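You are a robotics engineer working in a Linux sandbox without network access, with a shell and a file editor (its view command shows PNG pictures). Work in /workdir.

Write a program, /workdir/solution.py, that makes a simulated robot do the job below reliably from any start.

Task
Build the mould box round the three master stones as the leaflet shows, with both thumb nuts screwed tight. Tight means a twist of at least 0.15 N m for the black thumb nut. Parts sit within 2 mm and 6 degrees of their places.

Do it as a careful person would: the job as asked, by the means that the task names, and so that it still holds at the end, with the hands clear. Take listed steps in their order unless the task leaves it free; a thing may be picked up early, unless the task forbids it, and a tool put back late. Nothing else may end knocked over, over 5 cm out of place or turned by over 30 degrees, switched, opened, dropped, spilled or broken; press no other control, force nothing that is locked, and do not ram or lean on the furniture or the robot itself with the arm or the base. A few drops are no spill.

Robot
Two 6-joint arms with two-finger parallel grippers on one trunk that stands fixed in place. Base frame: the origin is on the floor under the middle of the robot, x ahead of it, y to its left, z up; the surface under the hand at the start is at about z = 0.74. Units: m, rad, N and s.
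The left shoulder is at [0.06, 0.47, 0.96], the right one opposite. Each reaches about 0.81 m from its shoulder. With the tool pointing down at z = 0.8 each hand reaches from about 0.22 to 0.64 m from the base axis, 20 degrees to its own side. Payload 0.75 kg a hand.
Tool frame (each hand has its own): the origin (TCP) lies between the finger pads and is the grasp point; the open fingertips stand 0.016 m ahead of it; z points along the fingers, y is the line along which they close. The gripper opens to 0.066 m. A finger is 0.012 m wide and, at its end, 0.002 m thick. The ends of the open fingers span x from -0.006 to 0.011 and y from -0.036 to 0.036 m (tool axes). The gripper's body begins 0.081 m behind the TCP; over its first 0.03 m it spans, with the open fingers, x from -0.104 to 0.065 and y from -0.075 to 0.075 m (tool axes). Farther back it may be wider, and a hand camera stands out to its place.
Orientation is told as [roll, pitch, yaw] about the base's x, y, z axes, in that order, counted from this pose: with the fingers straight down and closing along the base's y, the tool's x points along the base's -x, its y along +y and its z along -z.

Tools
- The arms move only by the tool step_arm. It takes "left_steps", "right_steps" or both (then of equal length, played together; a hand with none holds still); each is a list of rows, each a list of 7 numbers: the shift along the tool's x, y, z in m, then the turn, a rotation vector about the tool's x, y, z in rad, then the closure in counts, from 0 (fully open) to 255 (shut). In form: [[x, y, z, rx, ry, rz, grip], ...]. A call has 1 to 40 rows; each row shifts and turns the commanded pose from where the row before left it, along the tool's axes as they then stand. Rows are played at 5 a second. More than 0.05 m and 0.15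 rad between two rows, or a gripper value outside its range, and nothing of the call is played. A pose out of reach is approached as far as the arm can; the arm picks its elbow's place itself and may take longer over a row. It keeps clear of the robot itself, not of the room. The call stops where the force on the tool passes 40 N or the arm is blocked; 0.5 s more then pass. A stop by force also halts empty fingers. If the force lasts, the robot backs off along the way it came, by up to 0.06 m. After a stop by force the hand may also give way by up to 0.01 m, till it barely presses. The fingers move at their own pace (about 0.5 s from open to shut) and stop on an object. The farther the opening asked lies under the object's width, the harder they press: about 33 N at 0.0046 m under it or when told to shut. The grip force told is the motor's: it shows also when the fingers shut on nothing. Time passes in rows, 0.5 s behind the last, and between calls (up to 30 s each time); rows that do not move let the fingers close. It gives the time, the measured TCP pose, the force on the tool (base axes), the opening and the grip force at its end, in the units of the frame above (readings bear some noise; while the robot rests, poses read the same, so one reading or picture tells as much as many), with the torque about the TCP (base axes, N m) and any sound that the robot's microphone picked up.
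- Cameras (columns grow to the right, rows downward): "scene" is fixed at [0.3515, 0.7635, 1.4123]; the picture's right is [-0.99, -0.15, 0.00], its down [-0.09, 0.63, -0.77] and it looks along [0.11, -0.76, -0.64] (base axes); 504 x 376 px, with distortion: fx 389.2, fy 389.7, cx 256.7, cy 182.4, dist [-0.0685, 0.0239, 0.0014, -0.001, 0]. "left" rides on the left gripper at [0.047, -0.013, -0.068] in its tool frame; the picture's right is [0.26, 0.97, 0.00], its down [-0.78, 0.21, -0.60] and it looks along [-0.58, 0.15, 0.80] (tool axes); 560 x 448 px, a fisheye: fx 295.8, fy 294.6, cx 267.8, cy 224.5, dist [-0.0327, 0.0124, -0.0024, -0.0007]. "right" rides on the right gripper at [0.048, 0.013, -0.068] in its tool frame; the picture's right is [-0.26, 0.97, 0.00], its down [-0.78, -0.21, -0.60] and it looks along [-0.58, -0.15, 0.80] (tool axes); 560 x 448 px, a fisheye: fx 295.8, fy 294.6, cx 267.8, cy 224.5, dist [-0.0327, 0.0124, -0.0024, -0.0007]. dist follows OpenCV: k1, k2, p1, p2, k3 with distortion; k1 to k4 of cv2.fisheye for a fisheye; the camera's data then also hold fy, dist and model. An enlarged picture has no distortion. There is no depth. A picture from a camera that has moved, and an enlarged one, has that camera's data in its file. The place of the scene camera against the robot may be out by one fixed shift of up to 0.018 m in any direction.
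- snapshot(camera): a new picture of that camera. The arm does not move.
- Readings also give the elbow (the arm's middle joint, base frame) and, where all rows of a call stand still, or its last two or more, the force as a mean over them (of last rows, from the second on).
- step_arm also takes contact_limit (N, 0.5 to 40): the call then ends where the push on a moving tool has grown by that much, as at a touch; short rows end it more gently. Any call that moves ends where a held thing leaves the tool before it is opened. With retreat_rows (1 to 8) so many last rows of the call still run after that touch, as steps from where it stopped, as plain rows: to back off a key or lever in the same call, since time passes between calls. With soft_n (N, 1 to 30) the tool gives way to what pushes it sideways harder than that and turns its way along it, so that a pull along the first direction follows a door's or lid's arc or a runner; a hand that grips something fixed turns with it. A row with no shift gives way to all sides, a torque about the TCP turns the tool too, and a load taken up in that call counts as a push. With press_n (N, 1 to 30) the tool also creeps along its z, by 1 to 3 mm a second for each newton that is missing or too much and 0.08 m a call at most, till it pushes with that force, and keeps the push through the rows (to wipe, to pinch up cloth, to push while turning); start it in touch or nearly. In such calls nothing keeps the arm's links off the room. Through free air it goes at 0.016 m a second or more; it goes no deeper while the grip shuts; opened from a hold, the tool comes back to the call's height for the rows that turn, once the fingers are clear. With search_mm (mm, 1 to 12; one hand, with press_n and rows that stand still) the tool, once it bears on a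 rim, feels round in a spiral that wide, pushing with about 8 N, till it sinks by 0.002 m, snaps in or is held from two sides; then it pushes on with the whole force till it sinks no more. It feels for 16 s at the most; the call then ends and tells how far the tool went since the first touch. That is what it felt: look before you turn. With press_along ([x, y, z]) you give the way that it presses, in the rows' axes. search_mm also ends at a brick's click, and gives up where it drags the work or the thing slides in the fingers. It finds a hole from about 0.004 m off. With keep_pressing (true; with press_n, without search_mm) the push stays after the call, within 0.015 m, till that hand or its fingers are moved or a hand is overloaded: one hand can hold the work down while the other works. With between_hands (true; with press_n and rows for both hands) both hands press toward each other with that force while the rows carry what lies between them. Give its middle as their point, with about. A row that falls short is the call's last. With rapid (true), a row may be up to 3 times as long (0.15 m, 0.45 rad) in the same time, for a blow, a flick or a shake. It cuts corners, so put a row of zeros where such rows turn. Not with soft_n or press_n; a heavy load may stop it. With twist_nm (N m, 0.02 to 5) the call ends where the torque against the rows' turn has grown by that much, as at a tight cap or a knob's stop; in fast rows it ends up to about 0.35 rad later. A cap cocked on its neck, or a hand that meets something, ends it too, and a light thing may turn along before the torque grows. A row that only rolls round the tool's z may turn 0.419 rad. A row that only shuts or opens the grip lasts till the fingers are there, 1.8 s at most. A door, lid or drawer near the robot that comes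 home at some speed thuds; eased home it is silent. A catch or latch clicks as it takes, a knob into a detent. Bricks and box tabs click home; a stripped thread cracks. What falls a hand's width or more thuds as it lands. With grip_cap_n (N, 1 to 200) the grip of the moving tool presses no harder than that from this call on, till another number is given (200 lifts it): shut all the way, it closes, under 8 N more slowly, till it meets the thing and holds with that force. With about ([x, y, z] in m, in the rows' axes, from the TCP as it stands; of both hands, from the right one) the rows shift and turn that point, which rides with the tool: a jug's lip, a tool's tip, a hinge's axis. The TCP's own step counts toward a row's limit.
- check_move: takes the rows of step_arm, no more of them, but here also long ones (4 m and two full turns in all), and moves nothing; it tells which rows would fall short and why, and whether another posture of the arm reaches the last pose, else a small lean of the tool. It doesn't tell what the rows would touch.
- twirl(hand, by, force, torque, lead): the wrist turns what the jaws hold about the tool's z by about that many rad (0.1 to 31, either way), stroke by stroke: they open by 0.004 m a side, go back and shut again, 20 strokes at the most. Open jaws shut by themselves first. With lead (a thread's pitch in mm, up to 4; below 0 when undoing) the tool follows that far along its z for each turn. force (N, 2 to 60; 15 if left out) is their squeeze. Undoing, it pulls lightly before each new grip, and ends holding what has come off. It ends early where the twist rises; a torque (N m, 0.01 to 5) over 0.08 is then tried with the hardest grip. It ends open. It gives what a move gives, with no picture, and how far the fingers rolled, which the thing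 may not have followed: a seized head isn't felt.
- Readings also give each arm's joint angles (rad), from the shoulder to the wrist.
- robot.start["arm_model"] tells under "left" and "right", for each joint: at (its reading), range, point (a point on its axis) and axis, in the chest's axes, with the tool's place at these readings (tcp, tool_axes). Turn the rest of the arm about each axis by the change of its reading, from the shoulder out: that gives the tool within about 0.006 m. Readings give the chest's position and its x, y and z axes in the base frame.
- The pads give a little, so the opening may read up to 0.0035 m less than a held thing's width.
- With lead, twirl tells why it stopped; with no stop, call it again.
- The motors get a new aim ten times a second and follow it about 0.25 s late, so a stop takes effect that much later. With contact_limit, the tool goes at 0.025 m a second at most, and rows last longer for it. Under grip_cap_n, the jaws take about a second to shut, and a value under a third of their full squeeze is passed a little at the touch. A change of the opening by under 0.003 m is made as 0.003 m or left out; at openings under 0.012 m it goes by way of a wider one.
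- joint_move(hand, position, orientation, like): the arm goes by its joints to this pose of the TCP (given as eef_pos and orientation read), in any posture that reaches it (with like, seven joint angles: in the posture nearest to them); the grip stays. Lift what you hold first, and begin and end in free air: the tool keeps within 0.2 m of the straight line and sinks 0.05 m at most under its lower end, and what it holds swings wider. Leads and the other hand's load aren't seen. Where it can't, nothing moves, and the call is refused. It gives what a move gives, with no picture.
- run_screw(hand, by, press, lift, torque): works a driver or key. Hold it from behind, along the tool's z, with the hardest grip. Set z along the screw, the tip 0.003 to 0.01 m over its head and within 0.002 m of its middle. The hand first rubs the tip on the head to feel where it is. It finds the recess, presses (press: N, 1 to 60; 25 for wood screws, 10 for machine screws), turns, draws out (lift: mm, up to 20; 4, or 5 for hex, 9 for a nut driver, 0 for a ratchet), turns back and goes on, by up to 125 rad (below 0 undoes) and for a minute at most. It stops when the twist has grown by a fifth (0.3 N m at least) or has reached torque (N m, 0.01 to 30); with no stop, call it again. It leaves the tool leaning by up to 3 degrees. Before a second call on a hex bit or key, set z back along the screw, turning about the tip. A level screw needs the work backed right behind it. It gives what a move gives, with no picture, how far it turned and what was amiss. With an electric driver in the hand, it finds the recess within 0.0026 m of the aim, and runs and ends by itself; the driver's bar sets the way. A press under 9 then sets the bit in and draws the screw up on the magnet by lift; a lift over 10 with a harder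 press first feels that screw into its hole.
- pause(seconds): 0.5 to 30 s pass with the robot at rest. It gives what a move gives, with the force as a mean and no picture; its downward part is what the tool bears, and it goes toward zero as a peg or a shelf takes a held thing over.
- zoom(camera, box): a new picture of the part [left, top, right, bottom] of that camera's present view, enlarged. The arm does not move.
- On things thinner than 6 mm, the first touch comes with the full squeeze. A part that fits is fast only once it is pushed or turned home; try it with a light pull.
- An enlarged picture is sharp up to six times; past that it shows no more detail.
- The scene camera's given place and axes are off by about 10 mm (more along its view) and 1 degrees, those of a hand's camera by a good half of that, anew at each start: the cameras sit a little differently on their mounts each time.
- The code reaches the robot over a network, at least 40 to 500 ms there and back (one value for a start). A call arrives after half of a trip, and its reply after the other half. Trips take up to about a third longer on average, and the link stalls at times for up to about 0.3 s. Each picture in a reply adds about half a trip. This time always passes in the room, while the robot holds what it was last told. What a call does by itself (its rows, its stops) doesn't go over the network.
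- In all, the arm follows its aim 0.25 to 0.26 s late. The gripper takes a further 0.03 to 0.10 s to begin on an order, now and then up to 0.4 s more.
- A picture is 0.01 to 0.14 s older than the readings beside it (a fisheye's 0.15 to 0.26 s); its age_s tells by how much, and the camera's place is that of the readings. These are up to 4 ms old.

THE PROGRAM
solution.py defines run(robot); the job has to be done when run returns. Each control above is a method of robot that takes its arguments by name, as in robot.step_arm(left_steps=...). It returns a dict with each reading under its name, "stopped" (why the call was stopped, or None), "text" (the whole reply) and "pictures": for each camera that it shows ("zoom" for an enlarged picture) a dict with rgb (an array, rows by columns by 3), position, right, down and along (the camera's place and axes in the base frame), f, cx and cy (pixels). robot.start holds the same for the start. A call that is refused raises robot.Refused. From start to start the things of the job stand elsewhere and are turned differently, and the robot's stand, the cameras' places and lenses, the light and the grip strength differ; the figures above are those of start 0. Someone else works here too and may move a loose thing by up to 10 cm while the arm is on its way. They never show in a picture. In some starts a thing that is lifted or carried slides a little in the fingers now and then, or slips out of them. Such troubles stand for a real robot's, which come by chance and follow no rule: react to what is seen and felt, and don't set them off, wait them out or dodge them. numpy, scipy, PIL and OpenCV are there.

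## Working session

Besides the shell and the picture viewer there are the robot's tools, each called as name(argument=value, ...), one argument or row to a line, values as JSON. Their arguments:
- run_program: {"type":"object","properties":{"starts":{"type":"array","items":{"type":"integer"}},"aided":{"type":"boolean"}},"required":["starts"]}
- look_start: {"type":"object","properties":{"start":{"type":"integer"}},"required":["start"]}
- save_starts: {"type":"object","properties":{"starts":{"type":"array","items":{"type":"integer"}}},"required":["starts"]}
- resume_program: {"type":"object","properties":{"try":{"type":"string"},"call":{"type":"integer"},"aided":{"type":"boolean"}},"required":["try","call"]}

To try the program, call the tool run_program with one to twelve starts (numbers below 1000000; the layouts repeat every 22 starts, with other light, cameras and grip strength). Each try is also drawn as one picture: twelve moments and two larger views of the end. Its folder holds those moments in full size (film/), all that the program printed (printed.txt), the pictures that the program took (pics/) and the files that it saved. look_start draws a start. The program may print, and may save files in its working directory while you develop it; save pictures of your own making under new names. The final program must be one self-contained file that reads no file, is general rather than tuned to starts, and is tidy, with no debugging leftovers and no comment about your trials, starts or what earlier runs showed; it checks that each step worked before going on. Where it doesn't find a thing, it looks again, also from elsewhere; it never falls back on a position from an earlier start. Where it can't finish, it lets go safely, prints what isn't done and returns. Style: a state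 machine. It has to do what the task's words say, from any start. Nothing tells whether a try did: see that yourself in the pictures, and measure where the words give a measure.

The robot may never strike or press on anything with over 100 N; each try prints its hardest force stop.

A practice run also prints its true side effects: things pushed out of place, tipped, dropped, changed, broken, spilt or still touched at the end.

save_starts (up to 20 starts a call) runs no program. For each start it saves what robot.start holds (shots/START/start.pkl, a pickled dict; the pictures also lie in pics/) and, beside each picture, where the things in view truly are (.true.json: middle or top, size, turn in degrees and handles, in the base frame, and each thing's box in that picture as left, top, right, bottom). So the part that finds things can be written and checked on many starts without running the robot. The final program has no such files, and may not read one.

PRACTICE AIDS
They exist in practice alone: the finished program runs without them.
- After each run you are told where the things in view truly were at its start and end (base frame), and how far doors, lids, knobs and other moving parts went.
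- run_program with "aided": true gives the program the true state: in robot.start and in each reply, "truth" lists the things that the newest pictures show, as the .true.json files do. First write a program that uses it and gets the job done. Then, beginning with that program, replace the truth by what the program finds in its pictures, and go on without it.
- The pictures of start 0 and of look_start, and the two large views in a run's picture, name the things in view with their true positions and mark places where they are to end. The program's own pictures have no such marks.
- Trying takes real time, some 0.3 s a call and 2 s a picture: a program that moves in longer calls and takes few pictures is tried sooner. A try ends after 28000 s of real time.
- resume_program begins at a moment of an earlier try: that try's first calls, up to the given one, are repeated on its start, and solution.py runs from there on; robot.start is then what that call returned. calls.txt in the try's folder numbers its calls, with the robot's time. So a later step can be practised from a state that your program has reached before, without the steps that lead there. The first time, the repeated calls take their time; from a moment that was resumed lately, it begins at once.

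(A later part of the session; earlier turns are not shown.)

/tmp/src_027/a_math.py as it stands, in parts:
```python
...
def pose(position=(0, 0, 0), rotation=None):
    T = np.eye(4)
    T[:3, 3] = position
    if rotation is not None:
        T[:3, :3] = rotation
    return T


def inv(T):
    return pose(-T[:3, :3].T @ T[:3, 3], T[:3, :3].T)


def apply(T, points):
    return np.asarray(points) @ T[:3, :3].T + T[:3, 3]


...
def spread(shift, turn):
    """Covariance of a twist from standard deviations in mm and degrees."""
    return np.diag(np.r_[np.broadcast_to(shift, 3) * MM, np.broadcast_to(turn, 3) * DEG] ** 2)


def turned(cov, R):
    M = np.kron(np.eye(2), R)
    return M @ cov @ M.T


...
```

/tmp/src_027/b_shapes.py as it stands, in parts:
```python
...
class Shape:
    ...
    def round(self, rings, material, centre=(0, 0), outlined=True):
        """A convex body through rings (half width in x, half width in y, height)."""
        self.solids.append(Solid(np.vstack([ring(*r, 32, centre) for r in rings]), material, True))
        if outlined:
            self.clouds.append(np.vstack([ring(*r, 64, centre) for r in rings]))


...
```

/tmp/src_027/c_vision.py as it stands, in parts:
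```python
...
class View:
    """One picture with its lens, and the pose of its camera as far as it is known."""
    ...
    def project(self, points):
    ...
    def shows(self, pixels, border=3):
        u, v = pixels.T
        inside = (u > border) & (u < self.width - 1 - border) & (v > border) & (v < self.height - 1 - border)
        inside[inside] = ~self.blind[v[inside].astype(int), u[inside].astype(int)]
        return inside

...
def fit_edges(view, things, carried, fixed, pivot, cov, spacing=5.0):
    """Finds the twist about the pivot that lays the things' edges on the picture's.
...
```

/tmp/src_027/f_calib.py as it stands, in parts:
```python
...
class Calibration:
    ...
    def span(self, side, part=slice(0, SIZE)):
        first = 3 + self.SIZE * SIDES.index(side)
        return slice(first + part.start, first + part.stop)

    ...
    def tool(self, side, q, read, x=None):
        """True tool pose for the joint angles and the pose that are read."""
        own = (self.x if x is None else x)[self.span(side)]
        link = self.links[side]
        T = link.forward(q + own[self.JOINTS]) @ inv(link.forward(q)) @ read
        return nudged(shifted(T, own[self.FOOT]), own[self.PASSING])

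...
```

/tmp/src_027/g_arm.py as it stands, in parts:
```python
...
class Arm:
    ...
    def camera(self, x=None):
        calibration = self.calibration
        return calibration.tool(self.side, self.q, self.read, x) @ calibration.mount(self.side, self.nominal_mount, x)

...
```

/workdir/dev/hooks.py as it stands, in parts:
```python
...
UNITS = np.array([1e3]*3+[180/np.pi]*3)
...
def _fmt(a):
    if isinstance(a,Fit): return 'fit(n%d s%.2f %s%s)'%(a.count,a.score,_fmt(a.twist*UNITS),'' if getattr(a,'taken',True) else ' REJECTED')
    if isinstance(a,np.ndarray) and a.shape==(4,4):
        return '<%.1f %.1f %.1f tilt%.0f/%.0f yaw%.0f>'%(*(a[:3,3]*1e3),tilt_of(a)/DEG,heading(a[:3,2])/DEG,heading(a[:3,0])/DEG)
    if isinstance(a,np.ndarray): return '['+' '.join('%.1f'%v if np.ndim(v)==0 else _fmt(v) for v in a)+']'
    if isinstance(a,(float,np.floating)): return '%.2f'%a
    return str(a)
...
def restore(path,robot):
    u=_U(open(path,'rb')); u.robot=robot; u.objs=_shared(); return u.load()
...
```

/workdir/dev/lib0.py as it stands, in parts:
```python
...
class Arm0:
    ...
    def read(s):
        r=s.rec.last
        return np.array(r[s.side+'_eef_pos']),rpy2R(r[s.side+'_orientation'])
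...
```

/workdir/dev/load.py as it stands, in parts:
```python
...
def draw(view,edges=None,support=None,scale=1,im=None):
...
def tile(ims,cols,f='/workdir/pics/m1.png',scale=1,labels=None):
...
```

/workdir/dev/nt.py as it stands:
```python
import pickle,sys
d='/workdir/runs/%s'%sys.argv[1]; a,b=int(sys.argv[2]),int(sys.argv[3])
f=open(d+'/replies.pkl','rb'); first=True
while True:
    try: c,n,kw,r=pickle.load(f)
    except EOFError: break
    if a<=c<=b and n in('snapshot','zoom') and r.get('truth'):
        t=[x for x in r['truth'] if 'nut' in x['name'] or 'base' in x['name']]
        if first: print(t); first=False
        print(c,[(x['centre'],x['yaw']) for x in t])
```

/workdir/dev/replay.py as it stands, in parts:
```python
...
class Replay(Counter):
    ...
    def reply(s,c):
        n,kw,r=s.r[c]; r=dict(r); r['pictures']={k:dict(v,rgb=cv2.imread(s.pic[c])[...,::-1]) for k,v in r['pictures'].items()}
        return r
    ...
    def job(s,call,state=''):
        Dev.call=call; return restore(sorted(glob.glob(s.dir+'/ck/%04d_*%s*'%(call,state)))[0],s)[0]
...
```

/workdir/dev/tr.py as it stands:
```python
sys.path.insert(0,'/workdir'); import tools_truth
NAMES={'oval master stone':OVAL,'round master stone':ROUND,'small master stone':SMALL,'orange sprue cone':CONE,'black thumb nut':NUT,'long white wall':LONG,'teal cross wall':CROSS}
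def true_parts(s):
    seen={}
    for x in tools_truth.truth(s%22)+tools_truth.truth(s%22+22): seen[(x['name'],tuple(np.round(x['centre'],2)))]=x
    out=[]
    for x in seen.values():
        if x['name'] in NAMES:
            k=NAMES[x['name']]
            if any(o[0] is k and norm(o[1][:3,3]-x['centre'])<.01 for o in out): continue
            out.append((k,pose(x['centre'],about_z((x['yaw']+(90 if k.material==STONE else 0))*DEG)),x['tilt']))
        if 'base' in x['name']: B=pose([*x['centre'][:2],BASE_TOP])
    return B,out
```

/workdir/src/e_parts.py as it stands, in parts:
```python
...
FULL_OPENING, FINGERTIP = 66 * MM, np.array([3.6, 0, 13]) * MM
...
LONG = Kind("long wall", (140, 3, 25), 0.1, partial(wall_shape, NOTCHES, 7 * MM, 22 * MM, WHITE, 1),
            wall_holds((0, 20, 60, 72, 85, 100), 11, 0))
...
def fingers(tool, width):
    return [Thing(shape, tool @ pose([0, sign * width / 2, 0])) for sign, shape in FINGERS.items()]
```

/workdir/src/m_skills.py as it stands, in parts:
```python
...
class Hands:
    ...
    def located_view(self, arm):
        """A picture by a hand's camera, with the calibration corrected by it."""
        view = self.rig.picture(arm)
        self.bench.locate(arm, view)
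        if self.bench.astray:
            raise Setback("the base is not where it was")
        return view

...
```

```bash
cd /workdir; cat dev/replay.py; cat dev/w1.py | head -40; cat dev/fake.py | head -60
```

```text
exec(open('/workdir/dev/load.py').read())
class Replay(Counter):
    Refused=RuntimeError
    def __init__(s,run):
        s.dir=glob.glob('/workdir/runs/%s*'%run)[0]; s.r={}
        f=open(s.dir+'/replies.pkl','rb')
        while True:
            try: c,n,kw,r=pickle.load(f)
            except EOFError: break
            s.r[c]=(n,kw,r)
        pc=[c for c in s.r if s.r[c][2]['pictures']]; fs=sorted(glob.glob(s.dir+'/pics/*.png'),key=lambda f:int(f.split('/')[-1].split('_')[0]))
        s.pic=dict(zip(pc,fs[-len(pc):]))
    def reply(s,c):
        n,kw,r=s.r[c]; r=dict(r); r['pictures']={k:dict(v,rgb=cv2.imread(s.pic[c])[...,::-1]) for k,v in r['pictures'].items()}
        return r
    def __getattr__(s,name):
        def call(**kw):
            Dev.call+=1; assert s.r[Dev.call][0]==name,(Dev.call,name,s.r[Dev.call][0]); return s.reply(Dev.call)
        return call
    def job(s,call,state=''):
        Dev.call=call; return restore(sorted(glob.glob(s.dir+'/ck/%04d_*%s*'%(call,state)))[0],s)[0]
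    def skip(s,job):
        while s.r[Dev.call+1][0] not in('snapshot','zoom'): Dev.call+=1; job.rig.take(s.r[Dev.call][2])
KEPT=[]
def keep(view,fit): KEPT.append(draw(view,fit.edges,fit.support))
exec(open('/workdir/dev/replay.py').read())
import re
for s in (0,2,3,4,6,8,9,15):
    R=Replay.__new__(Replay); R.dir='/workdir/runs/026_start%d'%s; out=[]; seen=set()
    for f in sorted(glob.glob(R.dir+'/ck/*_insert.pkl')):
        job=restore(f,R)[0]; leg=job.leg; arm=leg.arm; key=(arm.side,leg.station.seat.name)
        if leg.part.kind not in WALLS or key in seen: continue
        seen.add(key); other=job.rig.other(arm); goal=leg.goal; T=arm.tool@arm.grip
        limbs=np.vstack([limb_balls(arm.link,q,arm.width) for q in (arm.q,arm.joints_for(goal@inv(arm.grip)))])
        t=time.time(); M=nudged(goal,between(goal,T)/2); tool=side_view(other,arm.part.kind,M,job.bench.things(),limbs[~np.isnan(limbs[:,0])])
        if tool is None: out.append('%s %s NONE'%key); continue
        eye=apply(tool,other.nominal_mount[:3,3]); d=M[:3,3]-eye
        path=free_path(other,other.joints_for(tool),job.bench.things(),arm)
        out.append('%s %s face%.2f el%.0f d%.2f%s'%(arm.side[0],key[1].replace(' long wall','').replace('cross wall ','#'),abs(unit(d)@M[:3,1]),-np.arcsin(unit(d)[2])/DEG,norm(d),' NOPATH' if path is None else ''))
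    print(s,' | '.join(out),'%.1fs'%(time.time()-t))
# offline dry run: perfect arms, pictures faked away; checks the planner and the flow
exec(open('/workdir/dev/load.py').read()); exec(open('/workdir/dev/tr.py').read())
def plan_only(s,verbose=True):
    st=pickle.load(open('/workdir/shots/%d/start.pkl'%s,'rb'))
    class R: start=st; Refused=RuntimeError
    job=Job(R); b=job.bench; B,parts=true_parts(s)
    job.rig.calibration.x[:3]=[B[0,3],B[1,3],0]; b.lay_out()
    for k,T,tilt in parts:
        if k in WALLS: continue
        p=next((p for p in b.of_kind(k) if p.T is None),None)
        if p is None: continue
        if k is CONE and tilt>45: T=T@pose(rotation=about_y(79*DEG))
        p.T=T
    out=[]; drawn=False
    for seats in b.steps:
        for it in range(10):
            if all(map(b.occupant,seats)): break
            t0=time.time(); leg=seats[0].kind in WALLS and clearing_leg(b) or next_leg(b,seats,job.random)
            if seats[0].kind is CONE and not drawn and B[0,3]>0.545:
                drawn=True; out.append('DRAW(%.0f)'%leg.cost); x=job.rig.calibration.x; x[:2]+=THR*MM*unit(np.array([0.06,0])-x[:2]); continue
            if not leg or leg.cost>=NO_WAY:
                out.append('!!NOWAY(%s)'%','.join(x.name for x in seats if not b.occupant(x)))
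                for x in seats:
                    if not b.occupant(x):
                        p=next(p for p in b.of_kind(x.kind) if p.seat is None); p.seat=x; p.local=x.local
                break
            p=leg.part; p.seat=leg.station.seat; p.T=leg.station.T
            if p.seat: p.local=p.seat.local
            h=leg.hold
            out.append('%s:%s%s%.0f'%(leg.arm.side[0],p.kind.name[:3],'>' if p.seat else '_',np.degrees(np.arctan2(h[0,2],-h[2,2])))+('/%.0f'%(apply(h,FINGERTIP)[0]*1e3) if p.kind in WALLS else '')+('(%.0f)'%leg.cost if leg.cost>8 else ''))
    for p in b.of_kind(NUT):
        st=best_stroke(b,p); arm,tools=st.arm,st.tools; out.append('T:%s%.0f/%.0f'%(arm.side[0],np.degrees(np.arccos(-tools[0][2,2])),np.degrees(norm(between(tools[0],tools[-1])[3:]))))
    print(s,B[:2,3],' '.join(out))
THR=float(sys.argv[2]) if len(sys.argv)>2 else 99
log=lambda *a:None
for s in eval(sys.argv[1]):
    t0=time.time(); plan_only(s); print('   %.1fs'%(time.time()-t0))
```

```bash
cd /workdir; cat > /tmp/h1.py <<'E'
exec(open('/workdir/dev/replay.py').read())
R=Replay('030_start28'); job=R.job(282,'insert'); arm=job.leg.arm
view=job.hands.located_view(arm)
print(arm.grip, arm.width)
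def wire(view,T,shape,im,c):
    px=view.project(apply(T,shape.points)); ok=view.shows(px)&(apply(inv(view.cam)@T,shape.points)[:,2]>0)
    for p in px[ok]: cv2.circle(im,tuple(int(round(16*((v+.5)*2-.5))) for v in p),12,c,-1,cv2.LINE_AA,4)
im=cv2.resize(np.clip(view.rgb*1.5,0,255).astype(np.uint8),None,fx=2,fy=2,interpolation=cv2.INTER_CUBIC)
wire(view,arm.tool@arm.grip,LONG.shape,im,(0,255,0))
for f in fingers(arm.tool,arm.width): wire(view,f.T,f.shape,im,(255,0,255))
print(apply(inv(arm.tool@arm.grip),view.cam[:3,3])*1e3)
tile([im],1)
E
python /tmp/h1.py
```

```text
Traceback (most recent call last):
  File "/tmp/h1.py", line 1, in <module>
    exec(open('/workdir/dev/replay.py').read())
    ~~~~^^^^^^^^^^^^^^^^^^^^^^^^^^^^^^^^^^^^^^^
  File "<string>", line 1, in <module>
  File "<string>", line 2, in <module>
  File "/workdir/src/a_math.py", line 7, in <module>
    from scipy.ndimage import gaussian_filter1d
  File "/workdir/dev/nt.py", line 2, in <module>
    d='/workdir/runs/%s'%sys.argv[1]; a,b=int(sys.argv[2]),int(sys.argv[3])
                         ~~~~~~~~^^^
IndexError: list index out of range
```

View /workdir/pics/m1.png

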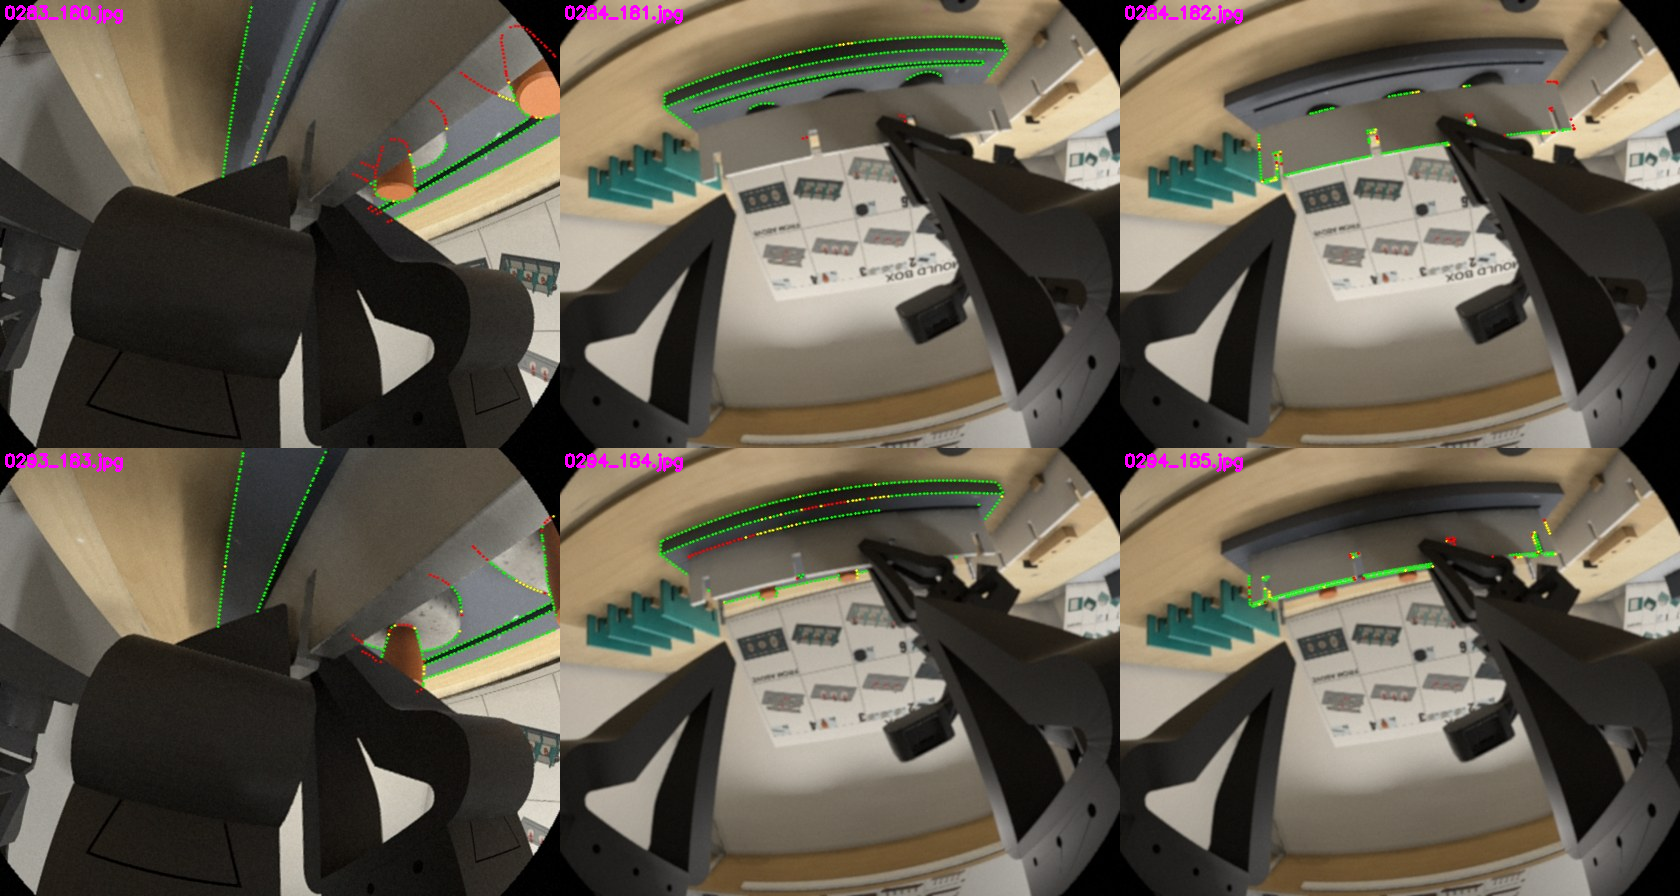

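```bash
cd /workdir; mv dev/nt.py dev/nut_t.py; rm -rf dev/__pycache__; python /tmp/h1.py
```

```text
283|0 locate fit(n355 s0.56 [-0.6 -2.7 0.3 0.1 0.0 0.0]) [553.5 -45.9 -30.3]
[[-0.785 -0.    -0.619 -0.006]
 [-0.     1.    -0.     0.   ]
 [ 0.619 -0.    -0.785  0.035]
 [ 0.     0.     0.     1.   ]] 0.0055
[-100.737  -15.652   48.147]
```

View /workdir/pics/m1.png

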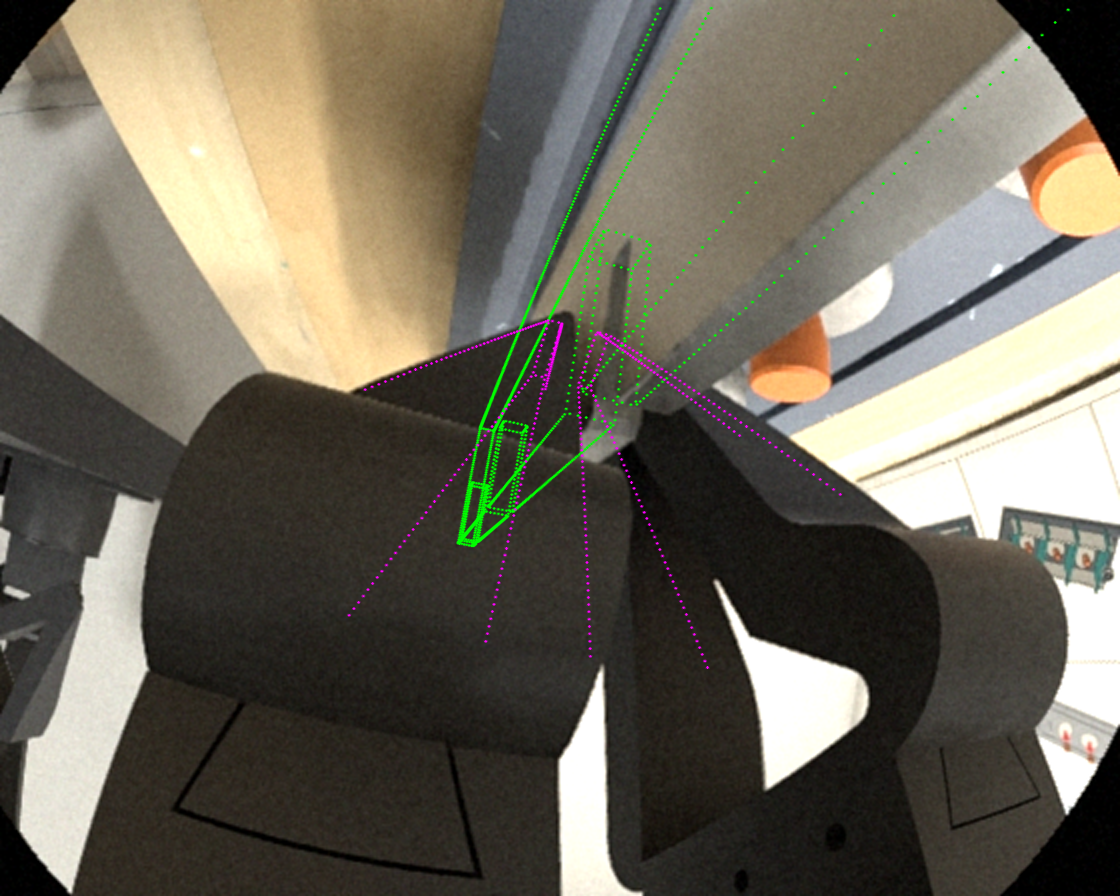

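```bash
cd /workdir; cat > /tmp/h2.py <<'E'
exec(open('/workdir/dev/replay.py').read())
log=lambda *a:None
for run in sys.argv[1:]:
    R=Replay(run); out={'left':[],'right':[]}
    for f in sorted(glob.glob(R.dir+'/ck/*_grasp.pkl')+glob.glob(R.dir+'/ck/*_survey.pkl')):
        job=restore(f,R)[0]; c=int(os.path.basename(f)[:4])
        if not job.leg: continue
        arm=job.leg.arm
        c=max(k for k in R.pic if k<=c and R.r[k][0]=='snapshot'); pics=R.reply(c)['pictures']
        if arm.side not in pics: continue
        view=View(pics[arm.side]); view.cam=arm.camera()
        tip=apply(arm.tool,FINGERTIP)
        fit=fit_edges(view,fingers(arm.tool,arm.width),[],[],tip,turned(spread(1.5,0.1),arm.tool[:3,:3]),spacing=3)
        cal=job.rig.calibration
        out[arm.side].append('%d:w%.0f %s s%.2f m%s'%(c,arm.width*1e3,_fmt(fit.twist[:3]@arm.tool[:3,:3]*1e3),fit.score,_fmt(arm.nominal_mount[:3,:3].T@(cal.x[cal.span(arm.side,cal.MOUNT)][:3]*0)*1e3)[:0]+_fmt(cal.x[cal.span(arm.side,cal.MOUNT)]*UNITS)))
    for k,v in out.items(): print(run,k); print('\n'.join(v[:9]))
E
python /tmp/h2.py 030_start28 030_start34
```

```text
030_start28 left
59:w66 [0.9 -0.9 -0.5] s0.62 m[-4.8 -3.0 4.3 0.3 -0.3 0.1]
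77:w66 [1.0 -1.1 -0.4] s0.69 m[-4.8 -3.2 4.3 0.3 -0.2 0.1]
174:w33 [-0.2 1.9 4.6] s0.80 m[-4.6 -3.1 4.0 0.2 -0.2 0.1]
240:w34 [0.9 0.9 1.2] s0.67 m[-4.4 -3.0 3.7 0.2 -0.2 0.1]
273:w20 [0.4 1.7 3.0] s0.77 m[-4.3 -3.1 3.7 0.1 -0.2 0.1]
466:w20 [0.5 1.7 3.2] s0.73 m[-4.0 -3.3 3.3 0.1 -0.3 0.1]
654:w20 [0.7 1.5 2.7] s0.80 m[-3.8 -3.4 3.0 0.1 -0.3 0.1]
844:w20 [0.7 1.5 2.7] s0.78 m[-3.8 -3.5 2.7 0.1 -0.3 0.1]
1034:w20 [0.9 1.4 2.2] s0.83 m[-3.7 -3.5 2.5 0.1 -0.3 0.1]
030_start28 right
40:w66 [-0.2 -0.1 0.1] s0.67 m[0.2 3.1 -1.8 0.4 -0.1 -0.1]
102:w57 [-0.0 -0.2 0.3] s0.50 m[0.4 3.0 -1.9 0.4 -0.1 -0.1]
130:w66 [0.1 -0.1 -0.0] s0.78 m[0.5 2.9 -1.9 0.3 -0.1 -0.1]
205:w33 [0.0 -0.2 -0.2] s0.79 m[0.5 2.8 -1.9 0.3 -0.1 -0.1]
795:w20 [0.5 -0.1 -1.8] s0.71 m[0.5 2.7 -2.1 0.4 -0.2 -0.1]
1395:w18 [-0.3 -0.5 -0.4] s0.74 m[0.4 2.8 -2.2 0.4 -0.2 -0.1]
1487:w18 [0.3 -0.0 -1.9] s0.76 m[0.3 2.9 -2.2 0.4 -0.2 -0.1]
1533:w18 [0.2 -0.1 -1.8] s0.73 m[0.3 2.8 -2.2 0.4 -0.2 -0.1]
1545:w18 [0.1 -0.0 -1.6] s0.76 m[0.3 2.9 -2.1 0.4 -0.2 -0.1]
030_start34 left
128:w33 [0.0 -0.2 -0.3] s0.82 m[1.1 3.5 -3.2 -0.1 0.4 0.1]
239:w20 [0.1 -0.3 -0.7] s0.91 m[1.1 3.5 -3.2 -0.1 0.4 0.1]
304:w21 [-0.0 -0.2 -0.5] s0.88 m[1.1 3.5 -3.2 -0.1 0.4 0.1]
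510:w44 [-0.1 -0.3 -0.4] s0.90 m[1.0 3.4 -3.4 -0.1 0.4 0.1]
526:w44 [-0.1 -0.4 -0.6] s0.71 m[0.9 3.4 -3.6 -0.1 0.4 0.1]
030_start34 right
51:w57 [0.2 0.1 -0.1] s0.64 m[-2.6 -0.9 1.2 -0.6 -0.1 0.1]
76:w66 [0.2 0.1 0.0] s0.75 m[-2.6 -1.0 1.2 -0.6 -0.0 0.1]
102:w66 [0.2 0.1 0.0] s0.83 m[-2.5 -1.1 1.2 -0.6 -0.1 0.1]
178:w32 [0.3 0.1 -0.4] s0.83 m[-2.5 -1.1 1.2 -0.6 -0.1 0.1]
207:w33 [0.3 0.1 -0.5] s0.83 m[-2.5 -1.1 1.2 -0.6 -0.1 0.1]
277:w20 [0.2 -0.0 -0.4] s0.73 m[-2.5 -1.3 1.1 -0.6 -0.1 0.1]
334:w18 [0.4 -0.1 -0.8] s0.78 m[-2.4 -1.3 1.1 -0.7 -0.1 0.1]
381:w18 [0.6 -0.1 -1.2] s0.84 m[-2.4 -1.4 1.1 -0.7 -0.1 0.1]
426:w18 [0.7 -0.1 -1.4] s0.82 m[-2.4 -1.4 1.2 -0.7 -0.1 0.1]
```

```bash
cd /workdir; cat > /tmp/h3.py <<'E'
exec(open('/workdir/dev/replay.py').read())
log=lambda *a:None
R=Replay('030_start28'); ims=[]
for c,st in ((59,'grasp'),(174,'grasp')):
    job=R.job(c+0,st) if glob.glob(R.dir+'/ck/%04d_grasp*'%c) else restore([f for f in sorted(glob.glob(R.dir+'/ck/*_grasp.pkl')) if int(os.path.basename(f)[:4])>=c][0],R)[0]
    arm=job.leg.arm
    for cc in ((5,8) if c==59 else ())+(c,):
        view=View(R.reply(cc)['pictures'][arm.side]); view.cam=arm.camera()
        for sd in (0.01,4):
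            tip=apply(arm.tool,FINGERTIP)
            fit=fit_edges(view,fingers(arm.tool,arm.width),[],[],tip,turned(spread(sd,0.01),arm.tool[:3,:3]),spacing=3)
            print(cc,sd,fit.twist[:3]@arm.tool[:3,:3]*1e3,fit.score,fit.count)
            view.rgb*=1.0
            im=draw(view,fit.edges,fit.support,2)
            ims.append(im[200:760,:][:, :])
tile(ims,2,scale=0.75)
E
python /tmp/h3.py
```

```text
5 0.01 [0.001 0.    0.   ] 0.2600301843370067 189
5 4 [ 0.919 -0.923 -0.573] 0.7015530035504243 189
8 0.01 [ 0.001 -0.     0.   ] 0.2526834279036763 189
8 4 [ 0.957 -0.956 -0.642] 0.6361979913018592 188
59 0.01 [0.001 0.    0.   ] 0.2647374967419849 189
59 4 [ 0.919 -0.928 -0.479] 0.6145185251791478 188
174 0.01 [-0.     0.002 -0.   ] 0.048278119576271435 200
174 4 [-0.375  1.899  5.042] 0.7864009927830913 181
```

View /workdir/pics/m1.png

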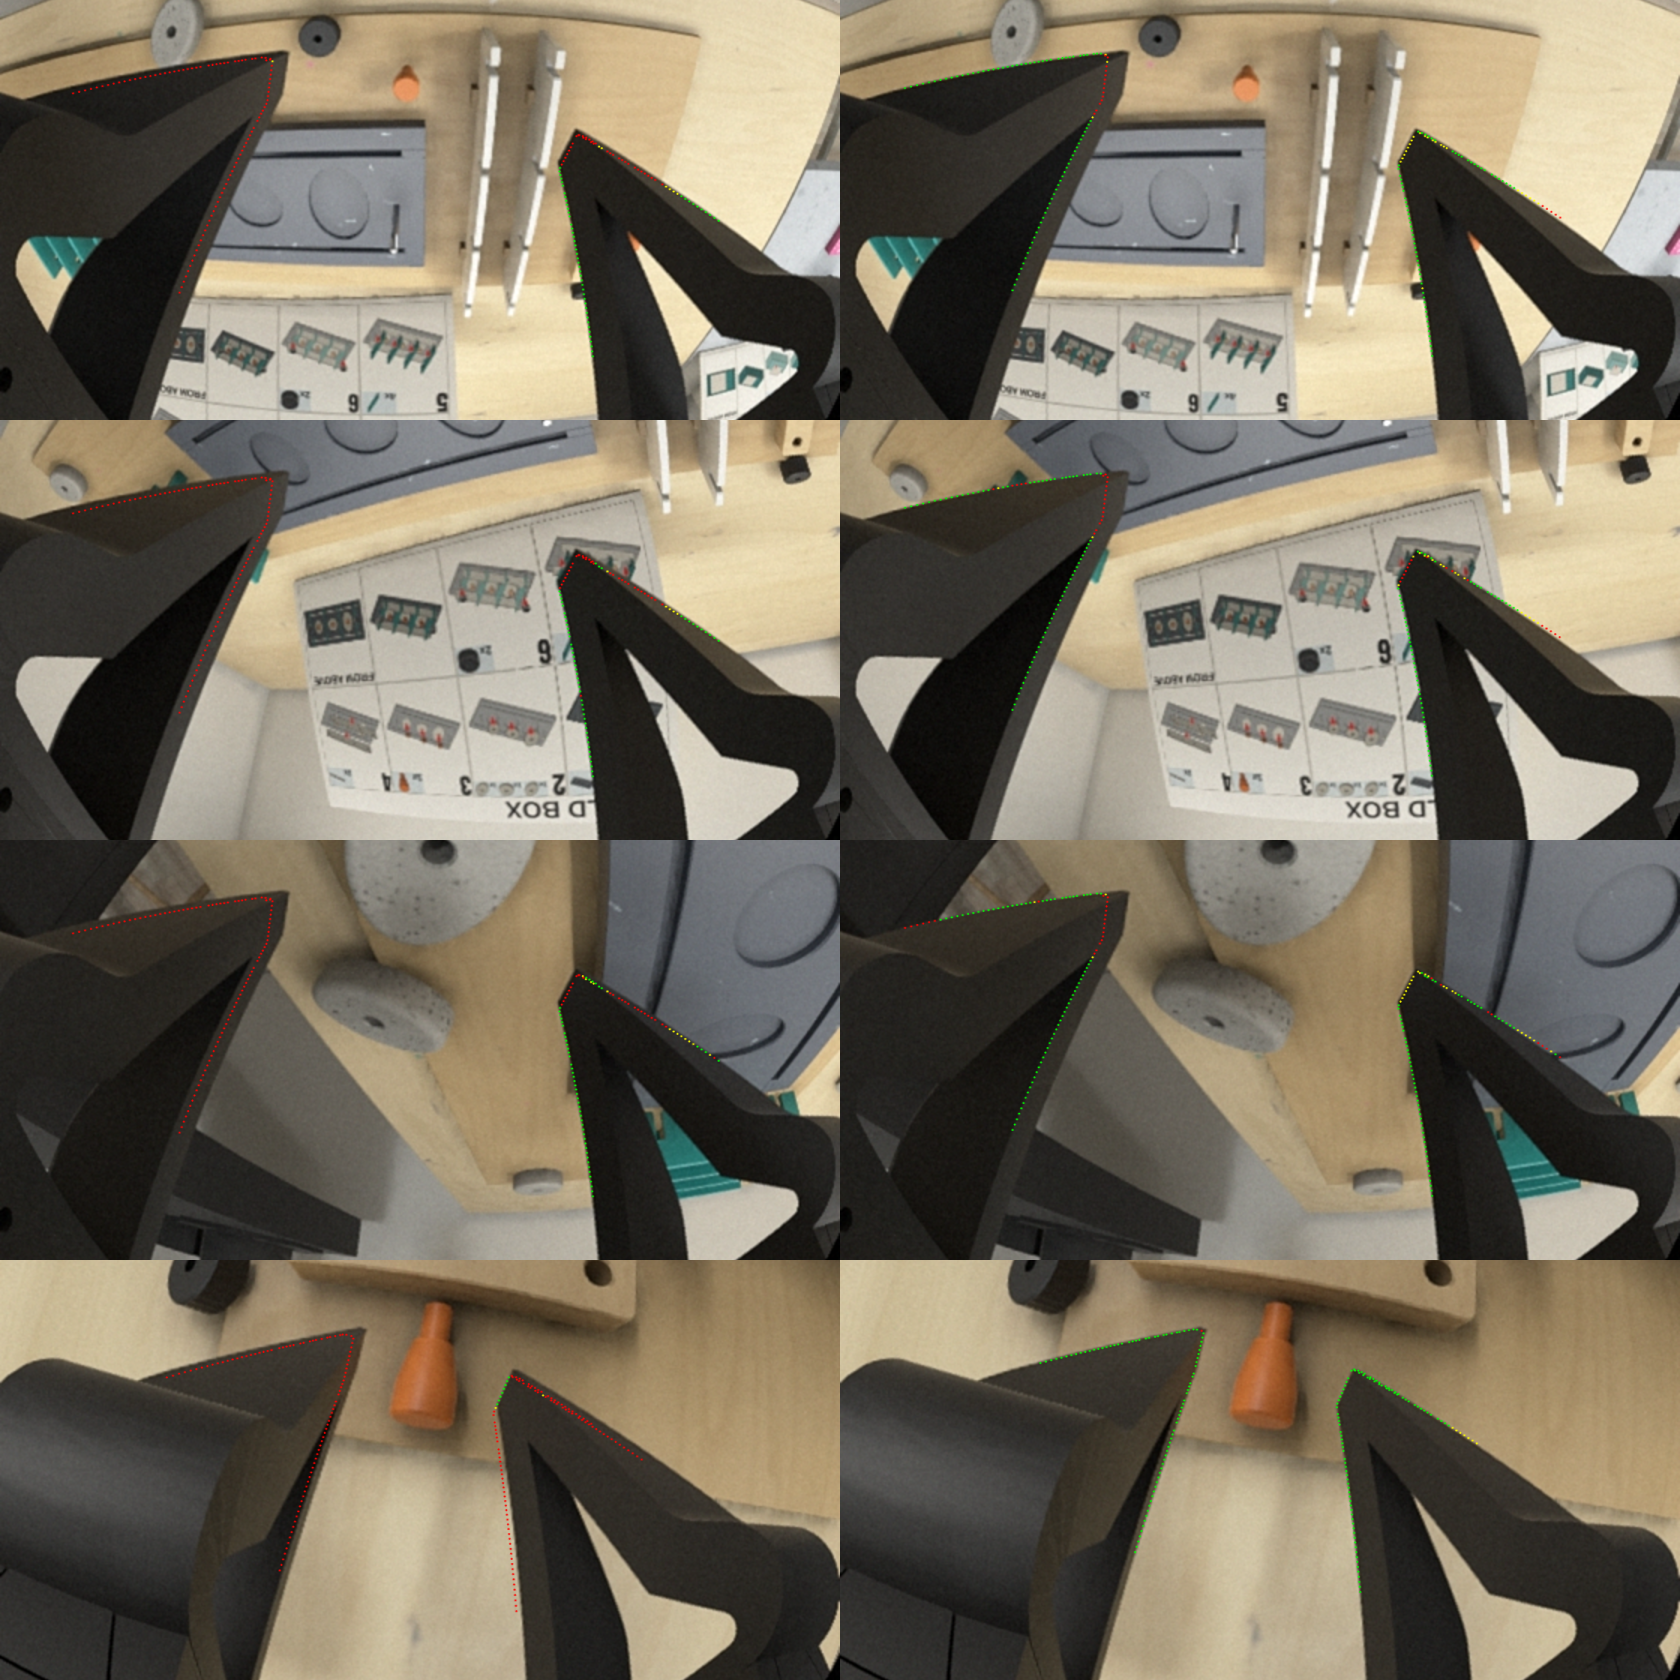

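```bash
cd /workdir; grep -n "def dark_areas" -A12 src/h_find.py; ls runs | grep -E "^0(2[4-9]|30)" | tr '\n' ' '; nproc; cat > /tmp/h4.py <<'E'
exec(open('/workdir/dev/replay.py').read())
import copy
log=lambda *a:None
def sil(view,k):
    v=copy.copy(view); v.__dict__.pop('tones',None)
    v.rgb=np.maximum(view.rgb,k*np.percentile(view.rgb,90)); return v
for run in sys.argv[1:]:
    R=Replay(run); ck=sorted(glob.glob(R.dir+'/ck/0000_*.pkl'))
    if not ck: continue
    job=restore(ck[0],R)[0]
    for arm in job.rig.arms:
        cs=[c for c in R.pic if R.r[c][0]=='snapshot' and arm.side in R.r[c][2]['pictures']][:4]
        out=[]
        for k in (0,0.3):
            res=[]
            for c in cs:
                view=sil(View(R.reply(c)['pictures'][arm.side]),k); view.cam=arm.nominal_mount
                fit=fit_edges(view,fingers(pose(),0.0661),[],[],arm.nominal_mount[:3,3],turned(spread((5.5,3.7,7.3),0.5),np.eye(3)),spacing=4)
                tip=fit.twist[:3]+np.cross(fit.twist[3:],FINGERTIP-arm.nominal_mount[:3,3])
                res.append(np.r_[tip*1e3,fit.score*10])
            res=np.array(res); out.append('%s ptp%s'%(_fmt(np.median(res,0)),_fmt(np.ptp(res,axis=0)[:3])))
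        print(run,arm.side[0],'  ||  '.join(out))
E
python /tmp/h4.py $(ls runs | grep -E "^0(26|29|30)")
```

```text
5:def dark_areas(view):
6-    """Where the robot's own dark fingers and links may show."""
7-    brightness = cv2.GaussianBlur(view.rgb.mean(2), (0, 0), 1)
8-    dark = (brightness < np.percentile(brightness, 80) * 0.36).astype(np.uint8)
9-    return widened(cv2.morphologyEx(dark, cv2.MORPH_OPEN, np.ones((13, 13))), 15)
10-
11-
12-def search_base(view):
13-    """Rough place of the base, as the rectangle that is bluest against its surroundings, and how clear it is."""
14-    corners = box_corners(np.r_[-BASE_HALF, 0], np.r_[BASE_HALF, 0])[[0, 4, 6, 2]]
15-    rim, along = polyline(corners, closed=True, pitch=20 * MM)
16-    outward = np.cross(unit(along), Z) * 12 * MM
17-    probes = np.vstack([rim - outward, rim + outward])
024_start0 025_start0 026_start0 026_start1 026_start10 026_start15 026_start2 026_start3 026_start4 026_start5 026_start6 026_start7 026_start8 026_start9 027_start1 027_start10 027_start11 027_start12 027_start13 027_start14 027_start16 027_start17 027_start18 027_start19 027_start5 027_start7 028_start11 029_start12 029_start14 029_start16 029_start17 029_start18 029_start5 029_start7 030_start23 030_start25 030_start27 030_start28 030_start30 030_start34 030_start36 030_start37 030_start38 030_start39 030_start40 030_start41 2
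026_start0 l [3.5 1.8 -1.3 7.7] ptp[0.1 0.1 0.1]  ||  [3.4 1.8 -0.8 7.0] ptp[0.1 0.0 0.4]
026_start0 r [3.7 -0.3 -4.1 8.2] ptp[0.1 0.1 0.3]  ||  [3.6 -0.3 -3.9 7.7] ptp[0.1 0.1 0.4]
026_start1 l [-5.4 -5.1 -6.1 8.0] ptp[0.0 0.0 0.0]  ||  [-5.5 -5.1 -5.7 7.3] ptp[0.1 0.0 0.2]
026_start1 r [-3.9 -4.8 9.8 7.6] ptp[0.0 0.1 0.1]  ||  [-4.0 -4.8 10.1 7.3] ptp[0.1 0.1 0.2]
026_start10 l [-7.1 -1.1 12.3 7.9] ptp[2.6 3.1 7.8]  ||  [-7.2 -1.1 12.6 7.1] ptp[0.1 0.0 0.3]
026_start10 r [-4.9 -0.4 2.8 8.0] ptp[0.1 0.0 0.1]  ||  [-4.9 -0.4 3.2 7.5] ptp[0.1 0.0 0.3]
026_start15 l [-5.4 -5.1 -6.1 8.0] ptp[0.0 0.0 0.0]  ||  [-5.5 -5.1 -5.7 7.3] ptp[0.1 0.0 0.2]
026_start15 r [-3.9 -4.8 9.8 7.6] ptp[0.0 0.1 0.1]  ||  [-4.0 -4.8 10.1 7.3] ptp[0.1 0.1 0.2]
026_start2 l [1.7 0.7 -2.4 7.5] ptp[0.0 0.0 0.1]  ||  [1.6 0.7 -2.1 7.2] ptp[0.1 0.0 0.2]
026_start2 r [-1.4 0.2 12.0 8.0] ptp[0.0 0.0 0.1]  ||  [-1.5 0.2 12.3 7.6] ptp[0.1 0.0 0.4]
026_start3 l [-1.8 -2.8 -2.7 8.1] ptp[0.0 0.0 0.1]  ||  [-1.9 -2.8 -2.4 7.4] ptp[0.0 0.0 0.2]
026_start3 r [-12.6 -6.5 3.4 7.7] ptp[0.0 0.1 0.1]  ||  [-12.7 -6.4 3.8 7.3] ptp[0.1 0.1 0.4]
026_start4 l [0.0 1.4 -2.0 8.0] ptp[2.2 3.5 6.9]  ||  [-0.0 1.4 -1.8 7.7] ptp[0.1 0.0 0.2]
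026_start4 r [-3.6 4.3 0.9 8.5] ptp[0.0 0.0 0.1]  ||  [-3.7 4.3 1.1 8.1] ptp[0.1 0.0 0.2]
026_start5 l [-2.6 2.2 1.3 7.0] ptp[2.1 3.2 6.8]  ||  [-2.7 2.1 1.7 6.4] ptp[0.1 0.1 0.3]
026_start5 r [1.3 0.3 -0.7 8.2] ptp[0.0 0.0 0.1]  ||  [1.3 0.3 -0.5 8.0] ptp[0.1 0.0 0.2]
026_start6 l [-3.6 0.6 10.3 7.8] ptp[2.4 3.2 7.2]  ||  [-3.7 0.6 10.5 7.4] ptp[0.1 0.0 0.3]
026_start6 r [3.4 -1.3 3.4 7.7] ptp[0.1 0.0 0.2]  ||  [3.3 -1.3 3.5 7.5] ptp[0.2 0.1 0.5]
026_start7 l [1.4 2.7 -11.1 7.6] ptp[0.0 0.0 0.0]  ||  [1.3 2.7 -10.8 7.2] ptp[0.0 0.0 0.2]
026_start7 r [-5.7 -1.7 5.9 7.8] ptp[0.1 0.0 0.1]  ||  [-5.8 -1.6 6.2 7.5] ptp[0.1 0.1 0.4]
026_start8 l [0.1 1.4 -11.2 8.2] ptp[0.1 0.0 0.0]  ||  [0.1 1.4 -10.9 7.5] ptp[0.1 0.0 0.1]
026_start8 r [-7.1 -2.1 0.8 8.3] ptp[0.0 0.1 0.1]  ||  [-7.1 -2.1 1.0 7.9] ptp[0.1 0.1 0.2]
026_start9 l [0.8 0.1 -6.7 7.8] ptp[0.0 0.0 0.1]  ||  [0.8 0.0 -6.4 7.2] ptp[0.0 0.1 0.3]
026_start9 r [4.9 1.9 -1.6 7.8] ptp[0.1 0.1 0.2]  ||  [4.9 1.9 -1.4 7.5] ptp[0.1 0.1 0.4]
029_start12 l [6.8 0.3 -8.2 7.1] ptp[2.2 3.5 6.6]  ||  [4.9 3.6 -1.5 7.2] ptp[0.2 0.2 0.3]
029_start12 r [6.3 -0.6 -8.1 7.8] ptp[0.0 0.0 0.2]  ||  [6.3 -0.7 -7.9 7.5] ptp[0.1 0.1 0.4]
029_start14 l [3.2 -2.2 2.4 7.6] ptp[2.4 3.5 8.2]  ||  [2.0 -0.5 6.7 6.8] ptp[0.1 0.1 0.5]
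029_start14 r [-2.4 -5.8 2.5 8.1] ptp[0.0 0.0 0.1]  ||  [-2.5 -5.7 2.7 7.8] ptp[0.0 0.0 0.1]
029_start16 l [-2.8 -2.9 7.7 7.7] ptp[0.0 0.0 0.1]  ||  [-2.8 -2.9 7.9 7.5] ptp[0.0 0.0 0.2]
029_start16 r [2.7 0.2 -1.0 8.3] ptp[0.0 0.0 0.1]  ||  [2.7 0.2 -0.7 7.9] ptp[0.1 0.0 0.1]
029_start17 l [4.7 4.7 -4.3 8.1] ptp[2.0 3.6 6.6]  ||  [4.7 4.7 -4.1 7.6] ptp[0.1 0.0 0.2]
029_start17 r [-2.5 -3.3 4.3 8.2] ptp[0.1 0.0 0.2]  ||  [-2.6 -3.3 4.4 8.0] ptp[0.1 0.1 0.4]
029_start18 l [2.6 -1.2 -1.8 7.4] ptp[0.1 0.0 0.2]  ||  [2.5 -1.2 -1.4 7.1] ptp[0.0 0.0 0.0]
029_start18 r [2.6 2.7 3.4 8.0] ptp[0.0 0.0 0.2]  ||  [2.5 2.7 3.6 7.7] ptp[0.0 0.0 0.1]
029_start5 l [-2.6 2.2 1.3 7.1] ptp[2.2 3.2 6.9]  ||  [-2.7 2.1 1.8 6.4] ptp[0.1 0.1 0.4]
029_start5 r [1.3 0.3 -0.7 8.0] ptp[0.0 0.0 0.1]  ||  [1.3 0.3 -0.5 7.9] ptp[0.0 0.0 0.2]
029_start7 l [1.4 2.7 -11.0 7.6] ptp[0.1 0.0 0.1]  ||  [1.3 2.7 -10.7 7.3] ptp[0.1 0.0 0.2]
029_start7 r [-5.8 -1.7 6.0 7.9] ptp[0.1 0.1 0.2]  ||  [-5.9 -1.6 6.3 7.4] ptp[0.2 0.1 0.4]
030_start23 l [-3.4 -3.0 -1.7 7.5] ptp[0.0 0.0 0.1]  ||  [-3.5 -3.0 -1.3 6.8] ptp[0.1 0.0 0.3]
030_start23 r [-2.7 -1.7 4.3 7.5] ptp[0.1 0.0 0.1]  ||  [-2.7 -1.7 4.5 7.0] ptp[0.1 0.0 0.2]
030_start25 l [-0.1 2.1 -6.0 7.6] ptp[2.2 3.7 6.8]  ||  [-0.1 2.1 -5.7 7.2] ptp[0.1 0.0 0.3]
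030_start25 r [-3.7 -5.7 8.4 7.4] ptp[0.1 0.0 0.3]  ||  [-3.7 -5.7 8.8 7.0] ptp[0.2 0.1 0.7]
030_start27 l [0.4 -3.1 -4.9 7.5] ptp[0.0 0.0 0.0]  ||  [0.3 -3.1 -4.6 7.1] ptp[0.0 0.0 0.3]
030_start27 r [-2.1 -1.6 5.7 8.1] ptp[0.0 0.0 0.1]  ||  [-2.1 -1.6 5.9 7.9] ptp[0.0 0.0 0.2]
030_start28 l [6.2 2.5 -4.6 6.8] ptp[0.1 0.0 0.2]  ||  [4.4 5.7 1.9 6.7] ptp[0.0 0.0 0.3]
030_start28 r [-0.4 -2.6 2.3 7.3] ptp[0.1 0.1 0.2]  ||  [-0.4 -2.6 2.5 7.2] ptp[0.1 0.1 0.6]
030_start30 l [0.5 -5.4 -5.1 8.2] ptp[0.0 0.0 0.1]  ||  [0.5 -5.5 -4.7 7.5] ptp[0.0 0.0 0.1]
030_start30 r [10.4 -2.8 -9.7 7.2] ptp[0.1 0.0 0.6]  ||  [10.3 -2.8 -9.4 6.6] ptp[0.1 0.1 0.5]
030_start34 l [-1.6 -3.8 2.9 7.5] ptp[0.0 0.0 0.1]  ||  [-1.7 -3.8 3.2 7.2] ptp[0.1 0.1 0.2]
030_start34 r [2.8 0.3 -1.2 7.8] ptp[0.1 0.1 0.3]  ||  [2.7 0.3 -0.9 7.4] ptp[0.2 0.1 0.6]
030_start36 l [-2.9 3.9 -6.8 8.1] ptp[0.0 0.0 0.1]  ||  [-2.9 3.9 -6.5 7.6] ptp[0.0 0.0 0.1]
030_start36 r [-6.9 -5.7 7.3 8.0] ptp[0.0 0.1 0.2]  ||  [-6.9 -5.7 7.6 7.7] ptp[0.1 0.1 0.5]
030_start37 l [9.2 -4.4 -8.3 6.8] ptp[0.0 0.0 0.0]  ||  [9.2 -4.4 -8.1 6.4] ptp[0.0 0.1 0.2]
030_start37 r [6.5 3.1 1.5 7.4] ptp[0.1 0.0 0.1]  ||  [6.4 3.1 1.8 6.9] ptp[0.1 0.1 0.3]
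030_start38 l [-2.4 0.0 -2.4 8.3] ptp[0.1 0.0 0.1]  ||  [-2.5 -0.0 -2.0 7.3] ptp[0.1 0.0 0.3]
030_start38 r [1.9 -6.0 0.4 8.1] ptp[0.1 0.0 0.1]  ||  [1.9 -6.0 0.7 7.7] ptp[0.1 0.1 0.1]
030_start39 l [0.7 1.7 -0.8 8.0] ptp[2.1 3.5 6.7]  ||  [0.6 1.7 -0.4 7.4] ptp[0.1 0.1 0.2]
030_start39 r [-8.0 4.1 2.9 8.7] ptp[0.1 0.1 0.1]  ||  [-8.1 4.1 3.3 8.2] ptp[0.2 0.1 0.4]
030_start40 l [-0.7 2.2 -1.2 7.7] ptp[0.1 0.0 0.0]  ||  [-0.8 2.2 -0.9 7.2] ptp[0.1 0.0 0.2]
030_start40 r [0.7 1.0 -2.5 7.9] ptp[0.0 0.0 0.1]  ||  [0.7 1.0 -2.4 7.3] ptp[0.0 0.0 0.0]
030_start41 l [-5.9 0.3 -6.9 8.8] ptp[0.0 0.0 0.1]  ||  [-5.9 0.3 -6.7 8.0] ptp[0.1 0.1 0.1]
030_start41 r [2.2 -1.6 5.9 8.1] ptp[0.1 0.1 0.2]  ||  [2.2 -1.6 6.1 7.8] ptp[0.1 0.1 0.3]
```

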